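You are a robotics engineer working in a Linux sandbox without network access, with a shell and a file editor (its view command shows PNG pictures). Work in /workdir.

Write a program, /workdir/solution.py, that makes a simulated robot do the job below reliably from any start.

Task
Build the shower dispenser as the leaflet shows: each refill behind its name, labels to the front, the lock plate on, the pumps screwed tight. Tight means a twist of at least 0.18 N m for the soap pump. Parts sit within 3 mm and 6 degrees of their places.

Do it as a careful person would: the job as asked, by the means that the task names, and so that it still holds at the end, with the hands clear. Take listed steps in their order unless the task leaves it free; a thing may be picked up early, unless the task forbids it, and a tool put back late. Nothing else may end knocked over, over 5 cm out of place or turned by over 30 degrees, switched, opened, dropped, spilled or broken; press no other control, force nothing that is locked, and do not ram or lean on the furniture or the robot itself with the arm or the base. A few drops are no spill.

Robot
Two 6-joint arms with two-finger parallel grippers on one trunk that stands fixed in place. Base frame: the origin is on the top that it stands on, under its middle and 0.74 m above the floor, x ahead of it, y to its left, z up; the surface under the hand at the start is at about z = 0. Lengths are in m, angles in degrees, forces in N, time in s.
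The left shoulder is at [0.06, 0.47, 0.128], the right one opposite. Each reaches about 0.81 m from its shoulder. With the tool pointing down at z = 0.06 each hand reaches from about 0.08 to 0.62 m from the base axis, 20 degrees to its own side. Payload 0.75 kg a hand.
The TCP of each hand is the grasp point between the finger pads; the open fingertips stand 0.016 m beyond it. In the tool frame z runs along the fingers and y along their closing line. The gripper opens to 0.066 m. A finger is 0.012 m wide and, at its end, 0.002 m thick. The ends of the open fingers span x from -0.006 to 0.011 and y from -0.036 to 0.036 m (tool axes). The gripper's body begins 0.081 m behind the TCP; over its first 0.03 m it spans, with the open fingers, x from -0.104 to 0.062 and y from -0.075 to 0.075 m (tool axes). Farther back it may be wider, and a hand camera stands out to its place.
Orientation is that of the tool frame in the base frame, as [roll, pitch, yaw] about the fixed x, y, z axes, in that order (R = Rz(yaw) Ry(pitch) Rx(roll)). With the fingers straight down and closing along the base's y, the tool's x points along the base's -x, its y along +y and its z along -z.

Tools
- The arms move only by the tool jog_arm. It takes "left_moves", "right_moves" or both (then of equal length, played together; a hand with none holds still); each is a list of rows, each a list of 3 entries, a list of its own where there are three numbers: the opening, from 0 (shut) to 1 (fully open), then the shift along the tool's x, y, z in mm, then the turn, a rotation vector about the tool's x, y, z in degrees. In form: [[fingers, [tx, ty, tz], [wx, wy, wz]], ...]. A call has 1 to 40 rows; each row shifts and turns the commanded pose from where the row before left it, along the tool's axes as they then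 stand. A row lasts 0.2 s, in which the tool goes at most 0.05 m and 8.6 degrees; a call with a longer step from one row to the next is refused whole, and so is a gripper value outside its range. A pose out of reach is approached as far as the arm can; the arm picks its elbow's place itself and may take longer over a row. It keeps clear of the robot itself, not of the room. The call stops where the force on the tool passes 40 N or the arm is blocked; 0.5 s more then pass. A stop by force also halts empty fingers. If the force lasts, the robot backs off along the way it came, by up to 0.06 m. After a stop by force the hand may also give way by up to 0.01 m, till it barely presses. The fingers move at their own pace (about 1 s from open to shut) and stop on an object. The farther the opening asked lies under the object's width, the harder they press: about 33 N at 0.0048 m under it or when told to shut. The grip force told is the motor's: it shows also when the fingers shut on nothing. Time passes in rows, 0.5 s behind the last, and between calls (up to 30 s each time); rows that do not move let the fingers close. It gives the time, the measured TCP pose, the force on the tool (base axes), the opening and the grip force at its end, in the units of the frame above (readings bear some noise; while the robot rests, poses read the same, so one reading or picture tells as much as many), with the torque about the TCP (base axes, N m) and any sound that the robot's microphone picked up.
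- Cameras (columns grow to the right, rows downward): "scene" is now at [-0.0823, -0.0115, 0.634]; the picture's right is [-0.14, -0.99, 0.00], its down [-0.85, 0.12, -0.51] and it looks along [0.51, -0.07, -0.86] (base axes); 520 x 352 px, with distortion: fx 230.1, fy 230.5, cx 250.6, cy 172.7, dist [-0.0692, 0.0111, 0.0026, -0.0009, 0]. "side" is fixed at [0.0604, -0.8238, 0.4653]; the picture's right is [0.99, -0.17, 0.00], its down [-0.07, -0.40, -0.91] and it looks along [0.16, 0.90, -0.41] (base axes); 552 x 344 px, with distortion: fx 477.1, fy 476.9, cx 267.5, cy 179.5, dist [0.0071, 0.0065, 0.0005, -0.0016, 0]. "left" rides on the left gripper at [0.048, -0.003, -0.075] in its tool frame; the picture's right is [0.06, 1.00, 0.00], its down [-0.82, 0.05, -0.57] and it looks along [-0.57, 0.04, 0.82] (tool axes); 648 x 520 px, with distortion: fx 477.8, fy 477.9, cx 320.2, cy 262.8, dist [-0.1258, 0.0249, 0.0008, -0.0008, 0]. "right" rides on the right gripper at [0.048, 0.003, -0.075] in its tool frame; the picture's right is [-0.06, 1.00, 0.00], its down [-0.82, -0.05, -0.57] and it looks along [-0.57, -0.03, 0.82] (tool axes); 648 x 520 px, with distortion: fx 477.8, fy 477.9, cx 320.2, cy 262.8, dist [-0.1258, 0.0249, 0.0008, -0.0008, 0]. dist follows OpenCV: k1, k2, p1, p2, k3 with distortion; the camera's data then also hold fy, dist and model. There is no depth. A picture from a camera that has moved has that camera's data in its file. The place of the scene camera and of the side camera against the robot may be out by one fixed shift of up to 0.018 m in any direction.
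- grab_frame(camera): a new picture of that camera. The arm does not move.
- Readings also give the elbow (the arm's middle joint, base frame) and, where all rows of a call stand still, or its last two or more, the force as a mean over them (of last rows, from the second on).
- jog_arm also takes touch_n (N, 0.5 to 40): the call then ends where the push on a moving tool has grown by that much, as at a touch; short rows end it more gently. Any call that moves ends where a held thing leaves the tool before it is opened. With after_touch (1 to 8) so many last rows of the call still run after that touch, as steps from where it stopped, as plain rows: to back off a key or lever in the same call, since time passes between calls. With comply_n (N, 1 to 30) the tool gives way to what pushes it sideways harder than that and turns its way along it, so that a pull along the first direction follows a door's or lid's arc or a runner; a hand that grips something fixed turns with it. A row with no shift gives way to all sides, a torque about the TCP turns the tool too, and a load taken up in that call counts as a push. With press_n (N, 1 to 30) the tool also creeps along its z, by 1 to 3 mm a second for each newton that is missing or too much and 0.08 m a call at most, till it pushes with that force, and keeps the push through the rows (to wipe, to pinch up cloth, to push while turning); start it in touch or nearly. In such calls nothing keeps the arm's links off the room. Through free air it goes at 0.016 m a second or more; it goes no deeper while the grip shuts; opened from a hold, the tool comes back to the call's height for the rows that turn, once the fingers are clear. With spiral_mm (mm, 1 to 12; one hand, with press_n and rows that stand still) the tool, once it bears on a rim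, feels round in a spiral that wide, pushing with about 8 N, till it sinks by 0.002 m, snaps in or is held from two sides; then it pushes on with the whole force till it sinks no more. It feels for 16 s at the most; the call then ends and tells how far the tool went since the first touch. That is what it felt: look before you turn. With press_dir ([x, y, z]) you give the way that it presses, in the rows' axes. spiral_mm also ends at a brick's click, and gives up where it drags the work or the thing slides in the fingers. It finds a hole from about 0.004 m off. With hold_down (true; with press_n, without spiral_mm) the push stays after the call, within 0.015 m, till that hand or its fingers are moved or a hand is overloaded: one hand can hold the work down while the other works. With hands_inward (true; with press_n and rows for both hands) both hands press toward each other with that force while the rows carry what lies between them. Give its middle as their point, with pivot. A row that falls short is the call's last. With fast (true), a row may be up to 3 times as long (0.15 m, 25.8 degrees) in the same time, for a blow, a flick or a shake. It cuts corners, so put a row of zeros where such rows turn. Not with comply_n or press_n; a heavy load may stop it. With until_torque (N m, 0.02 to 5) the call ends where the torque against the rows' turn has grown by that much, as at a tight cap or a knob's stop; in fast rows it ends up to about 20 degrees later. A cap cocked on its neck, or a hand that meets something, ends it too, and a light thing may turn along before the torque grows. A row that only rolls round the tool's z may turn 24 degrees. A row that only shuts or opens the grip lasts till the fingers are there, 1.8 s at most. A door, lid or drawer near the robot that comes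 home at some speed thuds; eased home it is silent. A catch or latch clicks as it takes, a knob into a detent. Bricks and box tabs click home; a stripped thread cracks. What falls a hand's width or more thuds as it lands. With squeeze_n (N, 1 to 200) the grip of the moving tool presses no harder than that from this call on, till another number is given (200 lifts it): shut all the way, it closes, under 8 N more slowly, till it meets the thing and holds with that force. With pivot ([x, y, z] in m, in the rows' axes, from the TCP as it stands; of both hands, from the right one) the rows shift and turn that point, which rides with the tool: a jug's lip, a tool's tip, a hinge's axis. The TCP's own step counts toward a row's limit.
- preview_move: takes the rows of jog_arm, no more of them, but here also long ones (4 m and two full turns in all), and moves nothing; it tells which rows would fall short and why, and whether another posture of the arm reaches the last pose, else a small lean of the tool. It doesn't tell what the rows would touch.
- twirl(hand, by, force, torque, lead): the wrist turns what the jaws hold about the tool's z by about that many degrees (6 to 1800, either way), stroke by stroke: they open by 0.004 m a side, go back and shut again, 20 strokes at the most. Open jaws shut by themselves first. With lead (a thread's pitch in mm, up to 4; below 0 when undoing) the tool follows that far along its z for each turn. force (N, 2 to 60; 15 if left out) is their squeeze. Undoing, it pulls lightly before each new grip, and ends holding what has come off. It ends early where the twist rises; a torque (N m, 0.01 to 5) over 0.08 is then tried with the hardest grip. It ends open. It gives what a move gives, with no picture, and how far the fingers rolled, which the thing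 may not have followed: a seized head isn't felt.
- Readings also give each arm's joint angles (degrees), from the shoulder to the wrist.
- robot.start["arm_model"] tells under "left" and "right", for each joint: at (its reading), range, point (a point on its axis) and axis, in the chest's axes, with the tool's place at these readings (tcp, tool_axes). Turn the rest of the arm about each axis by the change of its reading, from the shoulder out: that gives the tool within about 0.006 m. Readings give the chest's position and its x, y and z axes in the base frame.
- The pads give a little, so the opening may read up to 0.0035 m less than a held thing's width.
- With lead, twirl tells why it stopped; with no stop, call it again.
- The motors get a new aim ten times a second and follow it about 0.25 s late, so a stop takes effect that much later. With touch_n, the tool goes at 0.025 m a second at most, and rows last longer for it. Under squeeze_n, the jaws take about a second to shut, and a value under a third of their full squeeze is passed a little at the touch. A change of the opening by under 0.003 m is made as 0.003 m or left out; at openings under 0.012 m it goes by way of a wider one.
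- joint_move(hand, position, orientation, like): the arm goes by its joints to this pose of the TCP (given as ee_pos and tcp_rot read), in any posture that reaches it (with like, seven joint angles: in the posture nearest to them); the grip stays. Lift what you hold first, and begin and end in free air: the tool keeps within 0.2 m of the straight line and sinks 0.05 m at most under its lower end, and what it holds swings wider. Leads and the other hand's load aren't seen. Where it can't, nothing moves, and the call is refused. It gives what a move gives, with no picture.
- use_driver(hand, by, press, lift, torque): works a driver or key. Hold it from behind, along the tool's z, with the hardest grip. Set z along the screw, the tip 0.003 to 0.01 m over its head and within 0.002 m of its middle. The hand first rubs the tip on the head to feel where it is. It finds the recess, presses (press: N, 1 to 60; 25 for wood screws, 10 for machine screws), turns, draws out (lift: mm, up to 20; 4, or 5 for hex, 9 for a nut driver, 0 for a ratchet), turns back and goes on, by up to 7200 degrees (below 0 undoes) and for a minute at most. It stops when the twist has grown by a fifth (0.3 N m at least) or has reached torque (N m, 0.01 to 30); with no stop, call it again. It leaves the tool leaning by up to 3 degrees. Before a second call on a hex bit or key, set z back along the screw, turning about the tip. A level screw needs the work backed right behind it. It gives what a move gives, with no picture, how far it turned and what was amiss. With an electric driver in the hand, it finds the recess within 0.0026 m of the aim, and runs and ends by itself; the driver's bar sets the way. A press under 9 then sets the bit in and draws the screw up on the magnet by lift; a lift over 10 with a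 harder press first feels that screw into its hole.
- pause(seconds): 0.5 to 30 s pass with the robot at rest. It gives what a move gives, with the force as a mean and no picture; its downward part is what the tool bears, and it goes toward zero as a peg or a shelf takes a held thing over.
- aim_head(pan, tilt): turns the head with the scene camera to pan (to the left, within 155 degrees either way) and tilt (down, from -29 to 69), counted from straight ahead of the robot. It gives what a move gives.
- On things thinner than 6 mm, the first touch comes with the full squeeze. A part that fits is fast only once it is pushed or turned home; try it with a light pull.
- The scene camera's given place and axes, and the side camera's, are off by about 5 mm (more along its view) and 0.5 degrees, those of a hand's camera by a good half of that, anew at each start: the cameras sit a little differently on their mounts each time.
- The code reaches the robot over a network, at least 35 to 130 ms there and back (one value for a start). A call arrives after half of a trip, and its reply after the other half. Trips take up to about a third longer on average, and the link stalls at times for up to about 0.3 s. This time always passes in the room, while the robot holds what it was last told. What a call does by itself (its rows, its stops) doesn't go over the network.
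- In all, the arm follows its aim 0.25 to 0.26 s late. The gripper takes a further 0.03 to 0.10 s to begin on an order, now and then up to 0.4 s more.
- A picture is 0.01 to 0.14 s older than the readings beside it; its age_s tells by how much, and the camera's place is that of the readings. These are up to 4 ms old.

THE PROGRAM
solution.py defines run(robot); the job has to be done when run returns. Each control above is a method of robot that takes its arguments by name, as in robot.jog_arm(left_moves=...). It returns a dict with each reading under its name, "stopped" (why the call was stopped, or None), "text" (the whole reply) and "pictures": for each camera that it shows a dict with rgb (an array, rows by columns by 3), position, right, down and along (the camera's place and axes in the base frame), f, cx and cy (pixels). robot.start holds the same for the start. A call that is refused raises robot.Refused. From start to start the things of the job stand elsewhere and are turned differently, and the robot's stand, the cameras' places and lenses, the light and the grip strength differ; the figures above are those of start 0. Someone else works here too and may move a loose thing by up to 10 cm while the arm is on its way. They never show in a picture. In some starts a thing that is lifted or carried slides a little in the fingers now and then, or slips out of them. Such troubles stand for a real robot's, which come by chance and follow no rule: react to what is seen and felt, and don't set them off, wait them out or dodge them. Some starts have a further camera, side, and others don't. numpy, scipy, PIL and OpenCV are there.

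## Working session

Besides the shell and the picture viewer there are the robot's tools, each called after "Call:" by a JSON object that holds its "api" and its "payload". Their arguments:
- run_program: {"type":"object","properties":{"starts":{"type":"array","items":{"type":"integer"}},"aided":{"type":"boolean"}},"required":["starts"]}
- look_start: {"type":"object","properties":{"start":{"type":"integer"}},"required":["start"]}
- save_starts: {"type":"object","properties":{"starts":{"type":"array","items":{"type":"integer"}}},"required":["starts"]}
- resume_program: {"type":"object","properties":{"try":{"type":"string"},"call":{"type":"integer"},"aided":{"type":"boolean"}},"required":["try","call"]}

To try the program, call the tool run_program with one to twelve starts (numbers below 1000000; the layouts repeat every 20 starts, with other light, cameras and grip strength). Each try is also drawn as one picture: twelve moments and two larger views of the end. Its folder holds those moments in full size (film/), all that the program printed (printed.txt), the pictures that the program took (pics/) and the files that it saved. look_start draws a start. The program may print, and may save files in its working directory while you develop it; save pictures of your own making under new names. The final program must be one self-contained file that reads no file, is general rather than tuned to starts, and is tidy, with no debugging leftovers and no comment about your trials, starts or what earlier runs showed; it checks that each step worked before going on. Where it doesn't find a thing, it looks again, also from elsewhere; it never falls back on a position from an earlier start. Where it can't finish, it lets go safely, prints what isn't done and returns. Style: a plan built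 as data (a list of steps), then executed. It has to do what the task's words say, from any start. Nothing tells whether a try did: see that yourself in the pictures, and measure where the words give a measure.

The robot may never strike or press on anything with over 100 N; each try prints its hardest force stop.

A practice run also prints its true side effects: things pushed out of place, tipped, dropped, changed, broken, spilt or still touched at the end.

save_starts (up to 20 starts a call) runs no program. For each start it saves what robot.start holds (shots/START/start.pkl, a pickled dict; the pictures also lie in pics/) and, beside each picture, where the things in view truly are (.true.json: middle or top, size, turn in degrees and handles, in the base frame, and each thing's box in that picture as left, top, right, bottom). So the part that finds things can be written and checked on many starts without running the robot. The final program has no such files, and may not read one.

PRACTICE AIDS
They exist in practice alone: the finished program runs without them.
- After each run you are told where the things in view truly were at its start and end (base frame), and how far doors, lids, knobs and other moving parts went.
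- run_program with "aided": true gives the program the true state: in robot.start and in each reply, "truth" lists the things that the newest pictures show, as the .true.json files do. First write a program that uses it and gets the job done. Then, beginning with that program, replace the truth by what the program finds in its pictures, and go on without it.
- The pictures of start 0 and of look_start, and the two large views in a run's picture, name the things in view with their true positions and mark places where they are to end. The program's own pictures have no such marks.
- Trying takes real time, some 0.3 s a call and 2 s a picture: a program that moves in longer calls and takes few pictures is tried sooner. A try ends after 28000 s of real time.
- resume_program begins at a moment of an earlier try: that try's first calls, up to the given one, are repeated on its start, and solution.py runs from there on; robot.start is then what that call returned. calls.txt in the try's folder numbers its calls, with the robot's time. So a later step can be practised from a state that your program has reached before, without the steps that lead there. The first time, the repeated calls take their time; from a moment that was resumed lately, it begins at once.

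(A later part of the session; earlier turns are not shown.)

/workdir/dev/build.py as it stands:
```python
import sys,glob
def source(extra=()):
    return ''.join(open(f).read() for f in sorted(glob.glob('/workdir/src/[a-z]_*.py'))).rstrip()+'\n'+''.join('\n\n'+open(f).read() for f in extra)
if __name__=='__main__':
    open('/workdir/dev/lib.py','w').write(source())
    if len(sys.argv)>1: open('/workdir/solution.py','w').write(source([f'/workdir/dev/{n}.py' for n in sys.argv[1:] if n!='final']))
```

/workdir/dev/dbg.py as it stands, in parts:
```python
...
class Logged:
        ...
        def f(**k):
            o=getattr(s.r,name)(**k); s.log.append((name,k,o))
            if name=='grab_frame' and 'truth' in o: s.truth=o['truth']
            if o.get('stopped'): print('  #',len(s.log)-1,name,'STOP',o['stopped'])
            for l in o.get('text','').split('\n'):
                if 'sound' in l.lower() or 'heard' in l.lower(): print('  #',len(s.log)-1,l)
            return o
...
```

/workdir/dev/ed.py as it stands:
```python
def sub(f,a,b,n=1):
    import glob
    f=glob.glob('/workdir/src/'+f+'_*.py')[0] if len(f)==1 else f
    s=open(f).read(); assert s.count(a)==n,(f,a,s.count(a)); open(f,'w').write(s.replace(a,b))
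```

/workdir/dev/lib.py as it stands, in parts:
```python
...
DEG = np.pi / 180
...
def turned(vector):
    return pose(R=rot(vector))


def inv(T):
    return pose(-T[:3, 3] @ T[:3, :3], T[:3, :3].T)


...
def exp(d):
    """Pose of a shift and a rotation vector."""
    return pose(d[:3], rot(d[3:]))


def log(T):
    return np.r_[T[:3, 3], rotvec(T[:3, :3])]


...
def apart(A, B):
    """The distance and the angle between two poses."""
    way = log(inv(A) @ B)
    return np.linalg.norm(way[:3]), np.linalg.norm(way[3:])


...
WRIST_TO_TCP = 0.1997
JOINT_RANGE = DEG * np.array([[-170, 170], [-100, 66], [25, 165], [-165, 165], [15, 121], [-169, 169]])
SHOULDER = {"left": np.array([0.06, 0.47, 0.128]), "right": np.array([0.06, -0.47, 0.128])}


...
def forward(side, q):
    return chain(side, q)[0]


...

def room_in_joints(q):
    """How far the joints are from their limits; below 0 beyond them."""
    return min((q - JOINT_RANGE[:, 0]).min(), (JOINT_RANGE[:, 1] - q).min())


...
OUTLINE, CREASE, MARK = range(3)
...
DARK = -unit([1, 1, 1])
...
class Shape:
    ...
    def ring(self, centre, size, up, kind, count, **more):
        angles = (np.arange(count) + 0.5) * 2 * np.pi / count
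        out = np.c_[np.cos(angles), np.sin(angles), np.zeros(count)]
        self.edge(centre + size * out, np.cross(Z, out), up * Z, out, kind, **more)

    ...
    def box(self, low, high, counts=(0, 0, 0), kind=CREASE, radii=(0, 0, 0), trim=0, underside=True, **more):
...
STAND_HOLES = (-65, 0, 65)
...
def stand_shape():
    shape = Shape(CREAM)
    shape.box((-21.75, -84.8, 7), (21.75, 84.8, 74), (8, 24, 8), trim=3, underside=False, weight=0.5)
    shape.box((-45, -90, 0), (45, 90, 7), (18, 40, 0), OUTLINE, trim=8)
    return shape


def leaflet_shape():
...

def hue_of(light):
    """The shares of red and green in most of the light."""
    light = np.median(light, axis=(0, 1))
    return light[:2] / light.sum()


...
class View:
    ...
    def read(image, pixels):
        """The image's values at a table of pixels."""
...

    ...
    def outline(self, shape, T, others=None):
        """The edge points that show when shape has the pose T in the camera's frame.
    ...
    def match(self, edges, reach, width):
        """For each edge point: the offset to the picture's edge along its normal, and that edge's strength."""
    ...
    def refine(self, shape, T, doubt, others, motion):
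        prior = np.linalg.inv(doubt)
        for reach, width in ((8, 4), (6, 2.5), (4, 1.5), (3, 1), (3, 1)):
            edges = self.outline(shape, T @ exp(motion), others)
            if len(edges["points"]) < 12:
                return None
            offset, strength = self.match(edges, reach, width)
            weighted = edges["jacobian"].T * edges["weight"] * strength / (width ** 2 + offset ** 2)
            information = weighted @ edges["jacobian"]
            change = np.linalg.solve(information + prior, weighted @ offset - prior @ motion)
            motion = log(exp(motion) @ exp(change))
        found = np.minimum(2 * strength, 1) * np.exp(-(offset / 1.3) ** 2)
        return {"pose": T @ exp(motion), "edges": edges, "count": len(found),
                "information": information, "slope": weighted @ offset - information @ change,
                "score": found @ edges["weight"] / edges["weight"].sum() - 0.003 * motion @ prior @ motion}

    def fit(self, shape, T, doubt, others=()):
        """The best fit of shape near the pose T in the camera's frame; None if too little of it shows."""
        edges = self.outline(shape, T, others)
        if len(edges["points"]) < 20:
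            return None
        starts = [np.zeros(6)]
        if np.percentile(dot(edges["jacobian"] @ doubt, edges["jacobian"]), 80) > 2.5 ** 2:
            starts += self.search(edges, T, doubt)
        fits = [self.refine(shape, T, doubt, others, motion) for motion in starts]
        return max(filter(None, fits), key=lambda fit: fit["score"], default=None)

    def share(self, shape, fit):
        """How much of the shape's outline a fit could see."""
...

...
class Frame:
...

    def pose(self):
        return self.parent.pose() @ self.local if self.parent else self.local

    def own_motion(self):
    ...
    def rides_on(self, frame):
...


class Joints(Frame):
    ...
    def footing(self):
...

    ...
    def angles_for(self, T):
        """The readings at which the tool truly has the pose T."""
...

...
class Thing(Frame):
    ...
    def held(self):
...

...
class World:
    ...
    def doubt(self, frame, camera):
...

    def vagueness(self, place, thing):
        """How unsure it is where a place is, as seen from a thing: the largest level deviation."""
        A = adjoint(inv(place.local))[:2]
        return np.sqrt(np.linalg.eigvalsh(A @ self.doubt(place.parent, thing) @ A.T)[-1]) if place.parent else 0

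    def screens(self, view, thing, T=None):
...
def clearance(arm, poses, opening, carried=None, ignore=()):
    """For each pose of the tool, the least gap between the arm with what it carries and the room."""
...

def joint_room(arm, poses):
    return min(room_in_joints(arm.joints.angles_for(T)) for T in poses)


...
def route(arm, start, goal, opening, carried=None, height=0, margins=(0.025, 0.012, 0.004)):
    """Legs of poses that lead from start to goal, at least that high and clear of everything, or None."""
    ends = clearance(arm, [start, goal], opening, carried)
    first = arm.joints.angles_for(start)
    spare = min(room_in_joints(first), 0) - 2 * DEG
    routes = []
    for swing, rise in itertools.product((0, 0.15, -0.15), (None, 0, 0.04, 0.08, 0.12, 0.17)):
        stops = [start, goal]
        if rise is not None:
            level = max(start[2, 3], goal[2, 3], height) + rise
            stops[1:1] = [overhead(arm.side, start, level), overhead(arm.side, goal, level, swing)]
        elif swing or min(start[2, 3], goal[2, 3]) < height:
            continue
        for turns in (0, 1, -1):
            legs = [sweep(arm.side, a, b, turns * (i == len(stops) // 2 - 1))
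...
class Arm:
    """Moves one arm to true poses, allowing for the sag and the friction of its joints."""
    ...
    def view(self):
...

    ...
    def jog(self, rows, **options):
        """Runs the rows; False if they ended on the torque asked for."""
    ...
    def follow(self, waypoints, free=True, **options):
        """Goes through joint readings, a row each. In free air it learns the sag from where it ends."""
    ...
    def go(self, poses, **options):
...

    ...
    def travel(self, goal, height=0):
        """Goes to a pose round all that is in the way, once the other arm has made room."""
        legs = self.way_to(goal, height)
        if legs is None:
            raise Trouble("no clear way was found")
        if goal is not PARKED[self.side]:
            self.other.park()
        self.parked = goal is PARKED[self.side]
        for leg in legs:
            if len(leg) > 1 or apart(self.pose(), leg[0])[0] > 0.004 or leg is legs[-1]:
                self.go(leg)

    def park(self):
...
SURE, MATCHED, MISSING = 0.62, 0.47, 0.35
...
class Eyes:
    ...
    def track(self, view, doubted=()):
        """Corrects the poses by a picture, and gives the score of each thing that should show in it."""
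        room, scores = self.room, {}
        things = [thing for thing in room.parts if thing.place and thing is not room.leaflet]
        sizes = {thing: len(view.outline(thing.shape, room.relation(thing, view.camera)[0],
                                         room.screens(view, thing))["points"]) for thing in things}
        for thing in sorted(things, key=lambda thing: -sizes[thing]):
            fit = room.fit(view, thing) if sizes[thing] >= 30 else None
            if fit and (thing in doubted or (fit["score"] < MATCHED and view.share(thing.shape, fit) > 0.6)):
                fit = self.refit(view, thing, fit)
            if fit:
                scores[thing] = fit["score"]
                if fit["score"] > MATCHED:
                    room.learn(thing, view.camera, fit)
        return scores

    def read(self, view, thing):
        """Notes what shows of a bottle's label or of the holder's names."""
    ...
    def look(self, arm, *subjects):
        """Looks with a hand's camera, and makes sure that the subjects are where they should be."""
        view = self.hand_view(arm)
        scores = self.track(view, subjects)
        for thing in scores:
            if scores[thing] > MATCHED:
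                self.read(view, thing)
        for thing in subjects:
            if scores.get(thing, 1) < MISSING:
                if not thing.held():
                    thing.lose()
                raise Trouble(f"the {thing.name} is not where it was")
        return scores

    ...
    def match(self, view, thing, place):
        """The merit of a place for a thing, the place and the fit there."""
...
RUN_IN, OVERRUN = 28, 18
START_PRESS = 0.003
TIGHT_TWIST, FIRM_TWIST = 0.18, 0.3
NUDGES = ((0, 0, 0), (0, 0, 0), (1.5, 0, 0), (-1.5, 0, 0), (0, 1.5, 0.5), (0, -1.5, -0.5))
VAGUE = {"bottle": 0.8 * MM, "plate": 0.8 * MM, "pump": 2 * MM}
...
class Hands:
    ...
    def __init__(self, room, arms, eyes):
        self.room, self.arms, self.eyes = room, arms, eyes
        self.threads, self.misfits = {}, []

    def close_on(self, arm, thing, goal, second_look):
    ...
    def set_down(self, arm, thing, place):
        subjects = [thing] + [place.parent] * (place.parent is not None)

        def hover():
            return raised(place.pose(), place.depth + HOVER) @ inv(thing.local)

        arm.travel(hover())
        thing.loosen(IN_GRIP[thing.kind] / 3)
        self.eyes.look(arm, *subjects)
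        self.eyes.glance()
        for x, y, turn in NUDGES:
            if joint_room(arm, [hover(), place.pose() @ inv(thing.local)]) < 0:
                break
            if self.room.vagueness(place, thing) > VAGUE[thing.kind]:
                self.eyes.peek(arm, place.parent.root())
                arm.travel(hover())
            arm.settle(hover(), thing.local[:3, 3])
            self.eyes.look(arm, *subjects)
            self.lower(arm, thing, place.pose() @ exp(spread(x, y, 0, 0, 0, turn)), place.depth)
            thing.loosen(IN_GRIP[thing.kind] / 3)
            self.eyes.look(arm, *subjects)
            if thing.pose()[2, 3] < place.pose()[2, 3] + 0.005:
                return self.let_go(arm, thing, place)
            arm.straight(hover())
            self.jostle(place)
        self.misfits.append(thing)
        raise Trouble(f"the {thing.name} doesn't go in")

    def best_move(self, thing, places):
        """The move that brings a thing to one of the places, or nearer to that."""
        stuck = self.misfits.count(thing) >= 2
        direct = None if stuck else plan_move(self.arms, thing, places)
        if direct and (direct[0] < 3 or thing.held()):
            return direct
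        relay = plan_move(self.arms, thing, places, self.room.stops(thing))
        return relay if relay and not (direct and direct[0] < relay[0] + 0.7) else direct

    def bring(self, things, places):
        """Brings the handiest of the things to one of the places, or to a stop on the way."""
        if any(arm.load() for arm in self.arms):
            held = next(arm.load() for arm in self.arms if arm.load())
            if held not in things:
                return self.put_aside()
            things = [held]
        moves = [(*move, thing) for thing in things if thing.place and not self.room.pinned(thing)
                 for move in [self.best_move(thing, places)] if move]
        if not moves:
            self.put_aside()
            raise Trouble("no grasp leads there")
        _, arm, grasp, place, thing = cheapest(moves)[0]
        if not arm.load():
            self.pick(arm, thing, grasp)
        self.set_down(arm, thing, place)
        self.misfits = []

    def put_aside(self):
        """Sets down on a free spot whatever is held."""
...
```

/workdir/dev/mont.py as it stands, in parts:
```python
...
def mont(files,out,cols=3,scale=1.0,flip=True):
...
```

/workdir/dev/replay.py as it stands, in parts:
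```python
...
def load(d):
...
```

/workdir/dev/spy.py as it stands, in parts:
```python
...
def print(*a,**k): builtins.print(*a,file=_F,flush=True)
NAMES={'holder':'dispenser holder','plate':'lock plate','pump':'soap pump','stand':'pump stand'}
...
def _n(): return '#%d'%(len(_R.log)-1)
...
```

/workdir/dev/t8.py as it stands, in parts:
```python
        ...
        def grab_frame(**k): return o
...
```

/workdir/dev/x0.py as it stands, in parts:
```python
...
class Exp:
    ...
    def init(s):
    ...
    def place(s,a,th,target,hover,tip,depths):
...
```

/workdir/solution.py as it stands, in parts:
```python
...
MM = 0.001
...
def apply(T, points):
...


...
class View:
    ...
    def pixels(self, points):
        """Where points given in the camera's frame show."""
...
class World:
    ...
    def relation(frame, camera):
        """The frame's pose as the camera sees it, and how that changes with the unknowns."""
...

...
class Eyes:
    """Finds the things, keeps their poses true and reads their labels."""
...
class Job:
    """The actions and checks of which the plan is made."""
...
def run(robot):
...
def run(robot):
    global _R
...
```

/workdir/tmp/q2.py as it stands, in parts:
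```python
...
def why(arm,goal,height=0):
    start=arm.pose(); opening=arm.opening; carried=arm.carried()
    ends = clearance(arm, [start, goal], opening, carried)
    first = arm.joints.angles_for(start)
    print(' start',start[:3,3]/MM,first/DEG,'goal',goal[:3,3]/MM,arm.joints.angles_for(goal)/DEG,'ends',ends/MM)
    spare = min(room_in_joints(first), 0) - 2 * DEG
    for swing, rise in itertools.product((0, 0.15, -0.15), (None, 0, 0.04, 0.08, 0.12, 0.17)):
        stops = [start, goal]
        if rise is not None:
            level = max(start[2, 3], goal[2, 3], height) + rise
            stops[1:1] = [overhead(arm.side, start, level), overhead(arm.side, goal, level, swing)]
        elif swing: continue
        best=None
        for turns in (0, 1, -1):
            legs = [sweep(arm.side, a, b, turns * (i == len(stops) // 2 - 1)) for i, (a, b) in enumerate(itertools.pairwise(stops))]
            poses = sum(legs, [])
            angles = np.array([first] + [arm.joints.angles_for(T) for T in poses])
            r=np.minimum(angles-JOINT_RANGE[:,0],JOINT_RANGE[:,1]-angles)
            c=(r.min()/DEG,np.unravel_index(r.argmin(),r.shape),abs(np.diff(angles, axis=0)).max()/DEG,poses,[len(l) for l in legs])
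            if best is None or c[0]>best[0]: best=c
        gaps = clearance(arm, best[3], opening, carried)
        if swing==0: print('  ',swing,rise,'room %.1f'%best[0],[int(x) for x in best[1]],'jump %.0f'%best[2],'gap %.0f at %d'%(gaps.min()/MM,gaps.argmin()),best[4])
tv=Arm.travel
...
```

```bash
cd /workdir; grep -n "" runs/020_start11/spy.txt | sed -n '/#167/,/#300/p' | cut -c1-200 | head -64; cat dev/mont.py; python -c "
exec(open('dev/mont.py').read().split('if __name__')[0])
import glob
fs=[f for f in sorted(glob.glob('runs/020_start11/v*.jpg')) if 184<int(f[-7:-4])<262]
print(fs); mont(fs[:3]+fs[-3:],'tmp/m.png',3,0.7,False)"
```

```text
87:#167   see holde 0.92 pump 0.72 *body  0.73{2.4 1.1 -0.3 0.2 t1/0} pump  0.37 condi 0.94
88:#167 t=254 cpu=45 STEP see the conditioner label in front
89:#167 t=254 cpu=45 STEP see the shampoo label in front
90:#167 t=254 cpu=45 STEP put the lock plate on
91:#167  pick lock plate right tilt 0
92:#174   see *lock  0.69{2.3 0.6 0.1 -0.2 t0/0}
93:#177   see *lock  0.70{2.3 0.6 0.2 -0.2 t0/0}
94:#182   see *lock  0.70{1.8 0.6 0.3 -0.2 t1/1}
95:#182   picked 0.0414 in hand [ 2.05 -0.07 -2.6  -0.74  0.58 -0.05]
96:#182  set_down lock plate on holder [360.34 -49.24 113.6 ]
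97:#186   see *lock  0.75{1.8 1.1 0.6 0.4 t1/1}
98:#187   vague 1.28
99:#187   peek
100:#190   see lock  0.69 body  0.87 *holde 0.74{2.4 0.8 -0.0 0.1 t0/0}
101:  # 191 jog_arm STOP stopped in row 6 (right hand): the held thing left the tool; the commanded pose is now the measured one
102:put the lock plate on: the lock plate slipped out of the fingers
103:#196   detect lock plate 0.72 (None, array([234., -80.,  16.]))
104:#196  pick lock plate right tilt 20
105:#199   see *lock  0.62{2.5 1.1 0.3 0.2 t5/6} holde 0.92
106:#203   see *lock  0.66{2.4 1.3 -0.0 0.1 t6/6}
107:#208   see *lock  0.72{2.7 1.6 0.7 0.0 t5/5}
108:#208   picked 0.0414 in hand [ 1.08  0.03  0.94  0.29 -0.11  0.07]
109:#208  set_down lock plate on holder [360.45 -49.48 113.6 ]
110:#212   see *lock  0.67{1.9 0.7 0.9 0.3 t2/4}
111:#213   vague 1.38
112:#213   peek
113:#216   see condi 0.86 lock  0.71 *holde 0.89{2.4 0.5 0.0 0.1 t0/0}
114:#219   see *lock  0.65{2.4 1.6 2.5 -0.2 t0/1}
115:#219   lower from [-0.08  0.03 36.85  0.35 -0.03 -0.28]
116:#232   lowered [-0.95  0.63  4.11  1.35  1.36  0.06] [2.0, 0.7, 12.4]
117:#233   see *lock  0.83{2.4 1.5 2.2 0.0 t2/1} *holde 0.69{2.5 0.5 -0.0 0.1 t0/0} condi 0.70
118:#236   see *lock  0.75{2.5 2.8 1.1 -0.1 t1/0} holde 0.94 body  0.81 condi 0.94 pump  0.84
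119:#236   set [-0.39  0.63  1.5   0.28  0.72 -0.11]
120:#236 t=357 cpu=54 STEP set a pump on the shampoo
121:#236  pick pump right tilt 30
122:#240   see pump  0.80 *pump 0.69{3.2 1.1 -0.4 0.5 t2/2} pump 0.88
123:#243   see pump  0.87 *pump 0.74{3.3 1.1 -0.2 0.6 t2/2} pump 0.89
124:#248   see pump  0.83 pump 0.88 *pump 0.70{2.6 -1.7 1.4 -0.4 t2/2}
125:#248   picked 0.0291 in hand [-1.2  -5.64  1.73 -3.06  0.86 -0.67]
126:#248  set_down pump on shampoo [359.55  32.08  52.37]
127:set a pump on the shampoo: no clear way was found
128:#252  set_down pump on shampoo [359.55  32.08  52.37]
129:#255   see *pump 0.67{1.2 1.4 0.5 0.4 t9/9}
130:#256   vague 2.73
131:#256   peek
132:#259   see lock  0.80 *holde 0.18{1.9 2.7 -0.0 0.1 t0/0} shamp 0.94 pump 0.65
133:set a pump on the shampoo: the holder is not where it was
134:#262   detect holder 0.74 (None, array([355., -45.,   0.]))
135:#262  set_down pump on shampoo [358.47  30.63  52.48]
136:#265   see holde 0.90 *pump 0.75{0.9 2.1 0.6 -0.9 t10/10}
137:set a pump on the shampoo: the pump doesn't go in
138:#268  set_down pump on pump stand [ 407.46 -295.53   12.03]
139:#271   see *pump  0.93{3.1 0.1 0.1 0.4 t0/0} pump 0.85 *pump 0.73{2.8 1.1 0.2 -0.4 t5/6}
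140:#272   vague 2.11
141:#272   peek
142:#275   see *pump  0.92{3.2 0.1 0.1 0.4 t0/0} pump 0.85 pump 0.77
143:#279   see pump 0.83 *pump  0.86{3.1 0.1 0.1 0.4 t0/0} *pump 0.77{3.3 0.2 -0.2 -0.6 t0/0}
144:#279   lower from [ 0.13 -0.45 76.72 -0.47 -0.19  0.03]
145:#291   lowered [ 2.17  1.09 -0.77  0.43 -0.64 -0.04] [-0.1, 0.5, 15.4]
146:#292   see *pump 0.77{3.5 0.9 -0.2 0.5 t0/1} *pump  0.97{3.1 0.2 0.1 0.4 t0/0}
147:#295   see *pump 0.81{2.6 0.7 0.2 -0.2 t2/2} pump 0.83 pump  0.81
148:#295   set [-0.05 -0.8   0.34  1.32  0.8  -0.55]
149:#295  pick pump right tilt 30
150:#299   see lock  0.71 *pump 0.69{2.6 0.4 0.3 -0.0 t2/2} holde 0.65 body  0.68 pump  0.87 condi 0.60 pump 0.89
import sys, cv2, numpy as np, os
def mont(files,out,cols=3,scale=1.0,flip=True):
    ims=[]
    for f in files:
        im=cv2.imread(f)
        if flip and ('left' in f or 'right' in f): im=im[::-1,::-1].copy()
        im=cv2.resize(im,(int(648*scale),int(520*scale)),interpolation=cv2.INTER_CUBIC if scale>1 else cv2.INTER_AREA)
        cv2.putText(im,os.path.basename(f)[:-4],(5,20),0,0.6,(0,255,255),2); ims.append(im)
    while len(ims)%cols: ims.append(np.zeros_like(ims[0]))
    cv2.imwrite(out,np.vstack([np.hstack(ims[i:i+cols]) for i in range(0,len(ims),cols)]))
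if __name__=='__main__':
    mont(sys.argv[4:],sys.argv[1],int(sys.argv[2]),float(sys.argv[3]))
['runs/020_start11/v186.jpg', 'runs/020_start11/v190.jpg', 'runs/020_start11/v199.jpg', 'runs/020_start11/v203.jpg', 'runs/020_start11/v208.jpg', 'runs/020_start11/v212.jpg', 'runs/020_start11/v216.jpg', 'runs/020_start11/v219.jpg', 'runs/020_start11/v233.jpg', 'runs/020_start11/v236.jpg', 'runs/020_start11/v240.jpg', 'runs/020_start11/v243.jpg', 'runs/020_start11/v248.jpg', 'runs/020_start11/v255.jpg', 'runs/020_start11/v259.jpg']
```

View /workdir/tmp/m.png

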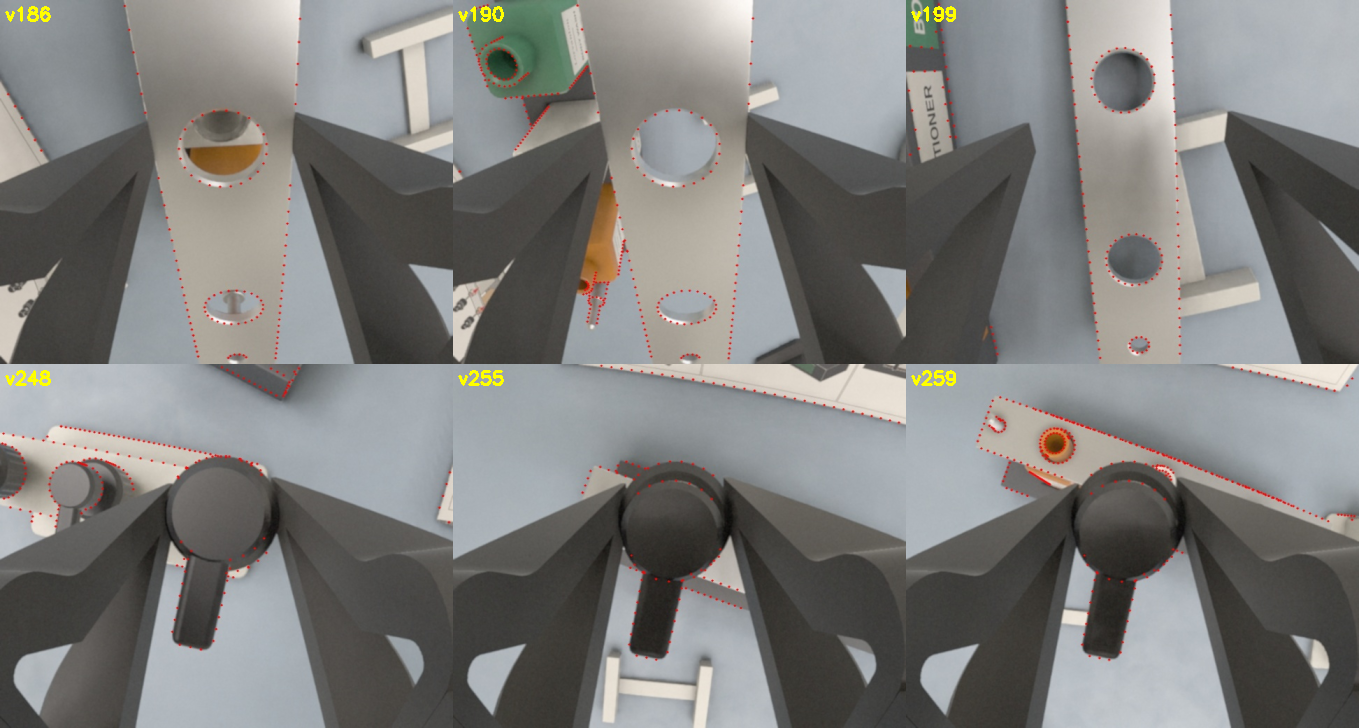

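```bash
cd /workdir; cat dev/ed.py; cat > tmp/e1.py <<'E'
exec(open('dev/ed.py').read())
sub('a','''JOINT_RANGE = DEG * np.array([[-170, 170], [-100, 66], [25, 165], [-165, 165], [15, 121], [-169, 169]])
''','''JOINT_RANGE = DEG * np.array([[-170, 170], [-100, 66], [25, 165], [-165, 165], [15, 121], [-169, 169]])
JOINT_STOPS = JOINT_RANGE + DEG * np.array([[-2, 2], [-2, 2], [-6, 2], [-2, 2], [-2, 2], [-2, 2]])
''')
sub('a','''def room_in_joints(q):
    """How far the joints are from their limits; below 0 beyond them."""
    return min((q - JOINT_RANGE[:, 0]).min(), (JOINT_RANGE[:, 1] - q).min())
''','''def room_in_joints(q, limits=JOINT_RANGE):
    """How far the joints are from their limits; below 0 beyond them."""
    return min((q - limits[:, 0]).min(), (limits[:, 1] - q).min())
''')
sub('d','''    def pose(self):
        return self.footing() @ forward(self.side, self.angles + self.offsets)
''','''    def pose_at(self, angles):
        return self.footing() @ forward(self.side, angles + self.offsets)

    def pose(self):
        return self.pose_at(self.angles)
''')
sub('f','''def joint_room(arm, poses):
    return min(room_in_joints(arm.joints.angles_for(T)) for T in poses)
''','''def joint_room(arm, poses, limits=JOINT_RANGE):
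    return min(room_in_joints(arm.joints.angles_for(T), limits) for T in poses)
''')
sub('f','''    """Legs of poses that lead from start to goal, at least that high and clear of everything, or None."""
    ends = clearance(arm, [start, goal], opening, carried)
    first = arm.joints.angles_for(start)
    spare = min(room_in_joints(first), 0) - 2 * DEG
    routes = []
''','''    """Legs of joint angles that lead from start to goal, at least that high and clear of everything, or None."""
    if joint_room(arm, [goal], JOINT_STOPS) < 0:
        return None
    ends, routes = clearance(arm, [start, goal], opening, carried), []
''')
sub('f','''            poses = sum(legs, [])
            angles = np.array([first] + [arm.joints.angles_for(T) for T in poses])
            if min(map(room_in_joints, angles)) > spare and abs(np.diff(angles, axis=0)).max() < 30 * DEG:
                break
        else:
            continue
        gaps =''','''            angles = np.array([arm.joints.angles_for(T) for T in sum(legs, [start])])
            if room_in_joints(angles) > -20 * DEG and abs(np.diff(angles, axis=0)).max() < 30 * DEG:
                break
        else:
            continue
        angles = np.clip(angles[1:], *JOINT_STOPS.T)
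        legs = np.split(angles, np.cumsum([len(leg) for leg in legs[:-1]], dtype=int))
        poses = [arm.joints.pose_at(q) for q in angles]
        gaps =''')
sub('g','''            if len(leg) > 1 or apart(self.pose(), leg[0])[0] > 0.004 or leg is legs[-1]:
                self.go(leg)
''','''            if abs(leg - self.joints.angles).max() > DEG or leg is legs[-1]:
                self.follow(leg)
''')
sub('i','''place.pose() @ inv(thing.local)]) < 0:''','''place.pose() @ inv(thing.local)], JOINT_STOPS) < 0:''')
# spin scan
sub('c','''        found = np.minimum(2 * strength, 1) * np.exp(-(offset / 1.3) ** 2)
''','''        found = hits(offset, strength, 1.3)
''')
sub('c','''def hue_of(light):''','''def hits(offset, strength, width):
    """For each edge point, from 0 to 1, how well the picture has an edge there."""
    return np.minimum(2 * strength, 1) * np.exp(-(offset / width) ** 2)


def hue_of(light):''')
sub('c','''        fits = [self.refine(shape, T, doubt, others, motion) for motion in starts]
        return max(filter(None, fits), key=lambda fit: fit["score"], default=None)
''','''        best = best_fit(self.refine(shape, T, doubt, others, motion) for motion in starts)
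        if best and doubt[5, 5] > (15 * DEG) ** 2:
            motion = log(inv(T) @ self.spin(shape, best["pose"], others))
            best = best_fit([best, self.refine(shape, T, doubt, others, motion)])
        return best
''')
sub('c','''    def fit(self, shape, T, doubt, others=()):''','''    def spin(self, shape, T, others):
        """The pose T turned about its z till most of the outline is found."""
        def found(P):
            edges = self.outline(shape, P, others)
            return (hits(*self.match(edges, 4, 2), 2) - 0.3).sum() if len(edges["points"]) else 0

        return max((T @ turned(Z * turn * DEG) for turn in range(-90, 91, 5)), key=found)

    def fit(self, shape, T, doubt, others=()):''')
sub('c','''def hue_of(light):''','''def best_fit(fits):
    return max(filter(None, fits), key=lambda fit: fit["score"], default=None)


def hue_of(light):''')
sub('h','''            if fit and (thing in doubted or (fit["score"] < MATCHED and view.share(thing.shape, fit) > 0.6)):
''','''            astray = fit and not thing.parent and fit["score"] < MATCHED and view.share(thing.shape, fit) > 0.6
            if astray or (fit and thing in doubted):
''')
sub('h','''            if scores.get(thing, 1) < MISSING:
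''','''            if thing in scores and max(scores[other] for other in scores if other.rides_on(thing)) < MISSING:
''')
sub('b','''    shape.box((-45, -90, 0), (45, 90, 7), (18, 40, 0), OUTLINE, trim=8)
''','''    shape.box((-45, -90, 0), (45, 90, 7), (18, 40, 0), OUTLINE, trim=8)
    for y in STAND_HOLES:
        shape.ring((0, y, 74), 4.5, 1, MARK, 12, tint=DARK)
''')
E
python tmp/e1.py; python dev/build.py; cat > tmp/q4.py <<'E'
exec(open('/workdir/dev/replay.py').read())
L=load('020_start4')
for i in range(195,260):
    if L[i][0]=='grab_frame': print(i,L[i][2]['pictures'][L[i][1]['camera']].get('file'))
E
python tmp/q4.py | head -8
```

```text
def sub(f,a,b,n=1):
    import glob
    f=glob.glob('/workdir/src/'+f+'_*.py')[0] if len(f)==1 else f
    s=open(f).read(); assert s.count(a)==n,(f,a,s.count(a)); open(f,'w').write(s.replace(a,b))
195 /workdir/runs/020_start4/pics/223_right.png
196 /workdir/runs/020_start4/pics/224_scene.png
200 /workdir/runs/020_start4/pics/228_right.png
204 /workdir/runs/020_start4/pics/232_right.png
206 /workdir/runs/020_start4/pics/235_right.png
207 /workdir/runs/020_start4/pics/236_scene.png
208 /workdir/runs/020_start4/pics/237_right.png
221 /workdir/runs/020_start4/pics/251_right.png
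```

```bash
cd /workdir; ls runs/020_start11 | grep -v jpg; cat > dev/replay.py <<'E'
# offline replay of a run: load(dir) gives the log with pictures; upto(L, call) gives the job. LIB=020 uses that run's code.
import sys,glob,os,pickle; sys.path.insert(0,'/workdir/dev')
if os.environ.get('LIB'): exec(open('/workdir/dev/old/%s.py'%os.environ['LIB']).read().split('\nimport pickle,time')[0])
else: from lib import *
exec(open('/workdir/dev/dbg.py').read())
class Stop(BaseException): pass
class Pic(dict):
    def __getitem__(s,k):
        return cv2.imread(dict.__getitem__(s,'file'))[...,::-1].copy() if k=='rgb' else dict.__getitem__(s,k)
def load(d):
    d=glob.glob('/workdir/runs/'+d)[0]
    L=pickle.load(open(d+'/log.pkl','rb'))
    fs=sorted(glob.glob(d+'/pics/*.png'),key=lambda f:int(os.path.basename(f).split('_')[0]))
    fs=[f for f in fs if not os.path.basename(f).startswith('000')]
    for c in L[0][2]['pictures']: L[0][2]['pictures'][c]=Pic(L[0][2]['pictures'][c],file=f'{d}/pics/000_{c}.png')
    i=0
    for n,k,o in L:
        if n=='grab_frame':
            assert k['camera'] in os.path.basename(fs[i]),(fs[i],k)
            o['pictures'][k['camera']]=Pic(o['pictures'][k['camera']],file=fs[i]); i+=1
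    return L
class Replay:
    class Refused(Exception): pass
    def __init__(s,L,stop=1e9): s.L=L; s.start=L[0][2]; s.i=0; s.stop=stop
    def __getattr__(s,name):
        def f(**k):
            s.i+=1
            if s.i>s.stop or s.i>=len(s.L) or s.L[s.i][0]!=name or k.get('camera')!=s.L[s.i][1].get('camera'):
                print('replay ends at',s.i,name); raise Stop
            return s.L[s.i][2]
        return f
def upto(L,stop):
    jobs=[]; init=Job.__init__
    def hook(s,r): init(s,r); jobs.append(s)
    Job.__init__=hook
    try: run(Replay(L,stop))
    except Stop: pass
    finally: Job.__init__=init
    return jobs[0]
E
mkdir -p dev/old; cp solution.py dev/old/020.py
cat > tmp/q5.py <<'E'
exec(open('/workdir/dev/replay.py').read())
L=load('020_start11')
tr=Eyes.track; outs=[]
def g(s,view,doubted=()):
    o=tr(s,view,doubted)
    if s.room.stand in o and s.robot.i>245:
        T=s.room.relation(s.room.stand,view.camera)[0]
        ys,xs=np.arange(-90,90,.125),np.arange(-14,14,.125)
        P=MM*np.stack(np.broadcast_arrays(xs[:,None],ys[None],74),-1)
        im=(255*view.read(view.light,view.pixels(apply(T,P)))**(1/2.2)).astype(np.uint8)[...,::-1].copy()
        for y in STAND_HOLES: cv2.circle(im,(int((y+90)*8),14*8),36,(0,0,255),1)
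        cv2.putText(im,'%d %.2f'%(s.robot.i,o[s.room.stand]),(5,20),0,.6,(0,255,255),2); outs.append(im)
    return o
Eyes.track=g
job=upto(L,480)
print(len(outs)); cv2.imwrite('tmp/m.png',np.vstack(outs[:2]+outs[-3:]))
E
LIB=020 python tmp/q5.py
```

```text
calls.txt
film
film.png
log.pkl
pics
printed.txt
solution.py
spy.txt
put the body wash behind its name: no clear way was found
put the body wash behind its name: no clear way was found
put the lock plate on: the lock plate slipped out of the fingers
set a pump on the shampoo: no clear way was found
set a pump on the shampoo: the holder is not where it was
set a pump on the shampoo: the pump doesn't go in
replay ends at 481 jog_arm
14
```

View /workdir/tmp/m.png

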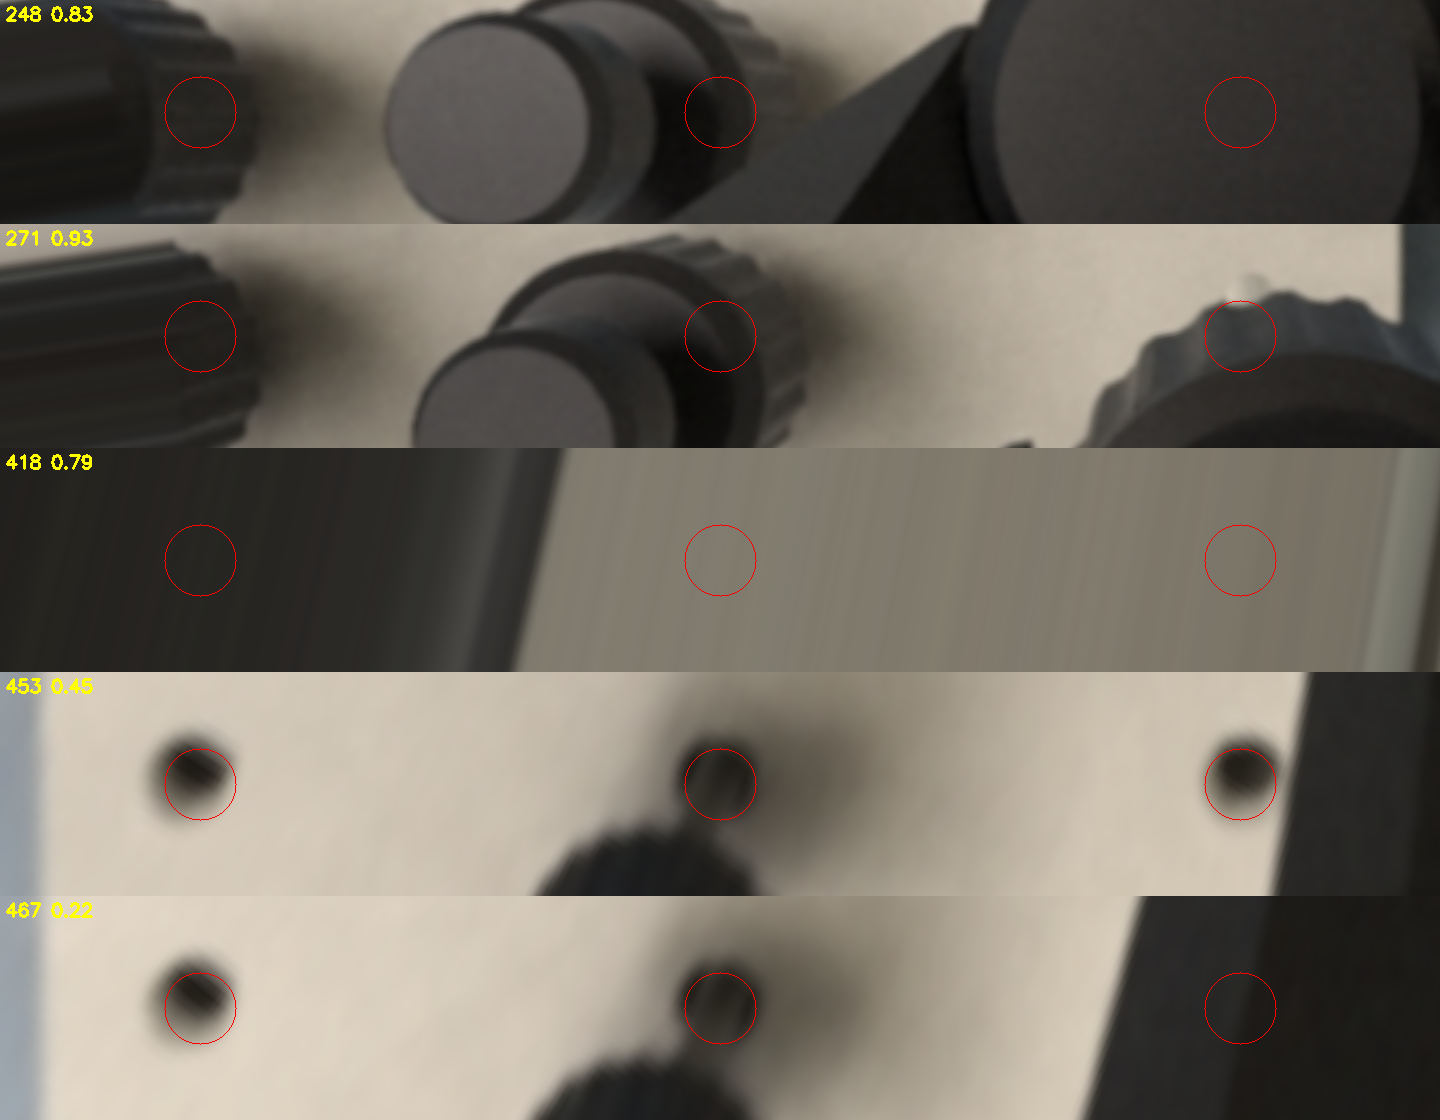

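```bash
cd /workdir; cat > tmp/e2.py <<'E'
exec(open('dev/ed.py').read())
sub('b','''    for y in STAND_HOLES:
        shape.ring((0, y, 74), 4.5, 1, MARK, 12, tint=DARK)
''','')
sub('i','''        for x, y, turn in NUDGES:
''','''        for tries, (x, y, turn) in enumerate(NUDGES):
''')
sub('i','''            if self.room.vagueness(place, thing) > VAGUE[thing.kind]:
''','''            if place.parent and (tries or self.room.vagueness(place, thing) > VAGUE[thing.kind]):
''')
sub('d',''' @ A.T)[-1]) if place.parent else 0
''',''' @ A.T)[-1])
''')
sub('i','START_PRESS = 0.003','START_PRESS = 0.007')
sub('i','''        if direct and (direct[0] < 3 or thing.held()):
''','''        if direct and (direct[0] < 3 or thing.held() or self.relayed):
''')
sub('i','''        self.threads, self.misfits = {}, []
''','''        self.threads, self.misfits, self.relayed = {}, [], False
''')
sub('i','''        self.misfits = []

''','''        self.misfits, self.relayed = [], place not in places

''')
E
python tmp/e2.py
cat > dev/drop.py <<'E'
# practice only: lets each kind of thing fall once or twice at a random moment of its carrying
import os,zlib
_follow=Arm.follow; _plan={}; _rng=None
DROPS={'bottle':1,'plate':1,'pump':1}
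def _dropping(s,waypoints,free=True,**o):
    global _rng
    if _rng is None: _rng=np.random.default_rng(zlib.crc32(str(s.robot.start['left_ee_pos']).encode())+SEED)
    th=s.load()
    if th is not None and DROPS.get(th.kind):
        if th not in _plan: _plan[th]=[_rng.integers(1,9) if (th.kind=='plate' or _rng.random()<.5 or sum(t.kind==th.kind for t in _plan)==2) else -1]
        _plan[th][0]-=1
        if _plan[th][0]==0:
            DROPS[th.kind]-=1
            _follow(s,list(waypoints)[:_rng.integers(1,len(waypoints)+1)],free,**o)
            print(_n(),'DROP',th.name,'at',th.pose()[:3,3]/MM)
            s.robot.jog_arm(**{s.side+'_moves':[[1,[0,0,0],[0,0,0]]]*3})
            s.robot.pause(seconds=1.5)
            try: s.jog([[0,[0,0,0],[0,0,0]]]*3)
            finally:
                r=s.robot.grab_frame(camera='scene')
                print(_n(),'LANDED',s.opening,[(t['name'],t['centre'],t['yaw'],t['tilt']) for t in r.get('truth',[]) if NAMES.get(th.kind,th.name) in t['name']])
            return True
    return _follow(s,waypoints,free,**o)
Arm.follow=_dropping
SEED=1
E
python dev/build.py dbg spy drop; (timeout 550 python dev/t7.py 0 6 2>&1 | cut -c1-250) 
```

```text
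120 r40/1.2 l30/0.8 l10/0.3 | r0/0.2 | r30/0.8 r0:322 r0:322 r0:45 F r0:55 | r0/0.3 r0:315 r0:322 r0:52 F r0:55 | r0/0.2 r0:322 r0:322 r0:45 F r0:55 11s
121 NONE(relay l0/2.1) l30/0.8 l10/0.5 | r0/0.2 | r20/0.7 l10:172 l10:172 l10:172 l10:172 F r10:55 | r10/0.3 r0:322 r0:322 r0:45 F r0:55 | r0/0.2 r0:322 r0:322 r0:45 F r0:55 15s
122 l30/0.8 l10/0.6 l0/0.2 | r10/0.3 | l60/2.6 r0:322 r0:322 l0:45 F l0:55 | r10/0.3 r0:315 r0:322 r0:52 F r0:55 | r0/0.2 r0:315 r10:322 r0:52 F r0:55 11s
123 r30/0.9 NONE(relay l0/2.7) l20/0.5 | r0/0.2 | r20/0.5 r0:322 r0:322 r0:45 F r0:55 | r0/0.2 r0:322 r0:322 r0:45 F r0:55 | r0/0.2 r0:322 r0:322 r0:45 F r0:55 13s
124 l30/0.8 l10/0.3 l0/0.2 | r10/0.3 | l60/3.1(relay r0/2.0) l0:240 l0:322 l0:128 F l0:55 | r30/0.8 r10:158 l20:150 l30:158 r10:128 r10:98 F r10:55 | r0/0.3 r0:315 r0:322 r0:52 F r0:55 13s
125 l10/0.3 l10/0.3 l0/0.2 | l30/1.5 | r30/0.8 l0:248 l0:330 l0:112 F l0:55 | r10/0.3 r0:300 r0:322 r0:68 F l0:55 | r0/0.2 r0:300 r0:322 r0:68 F r0:55 12s
```

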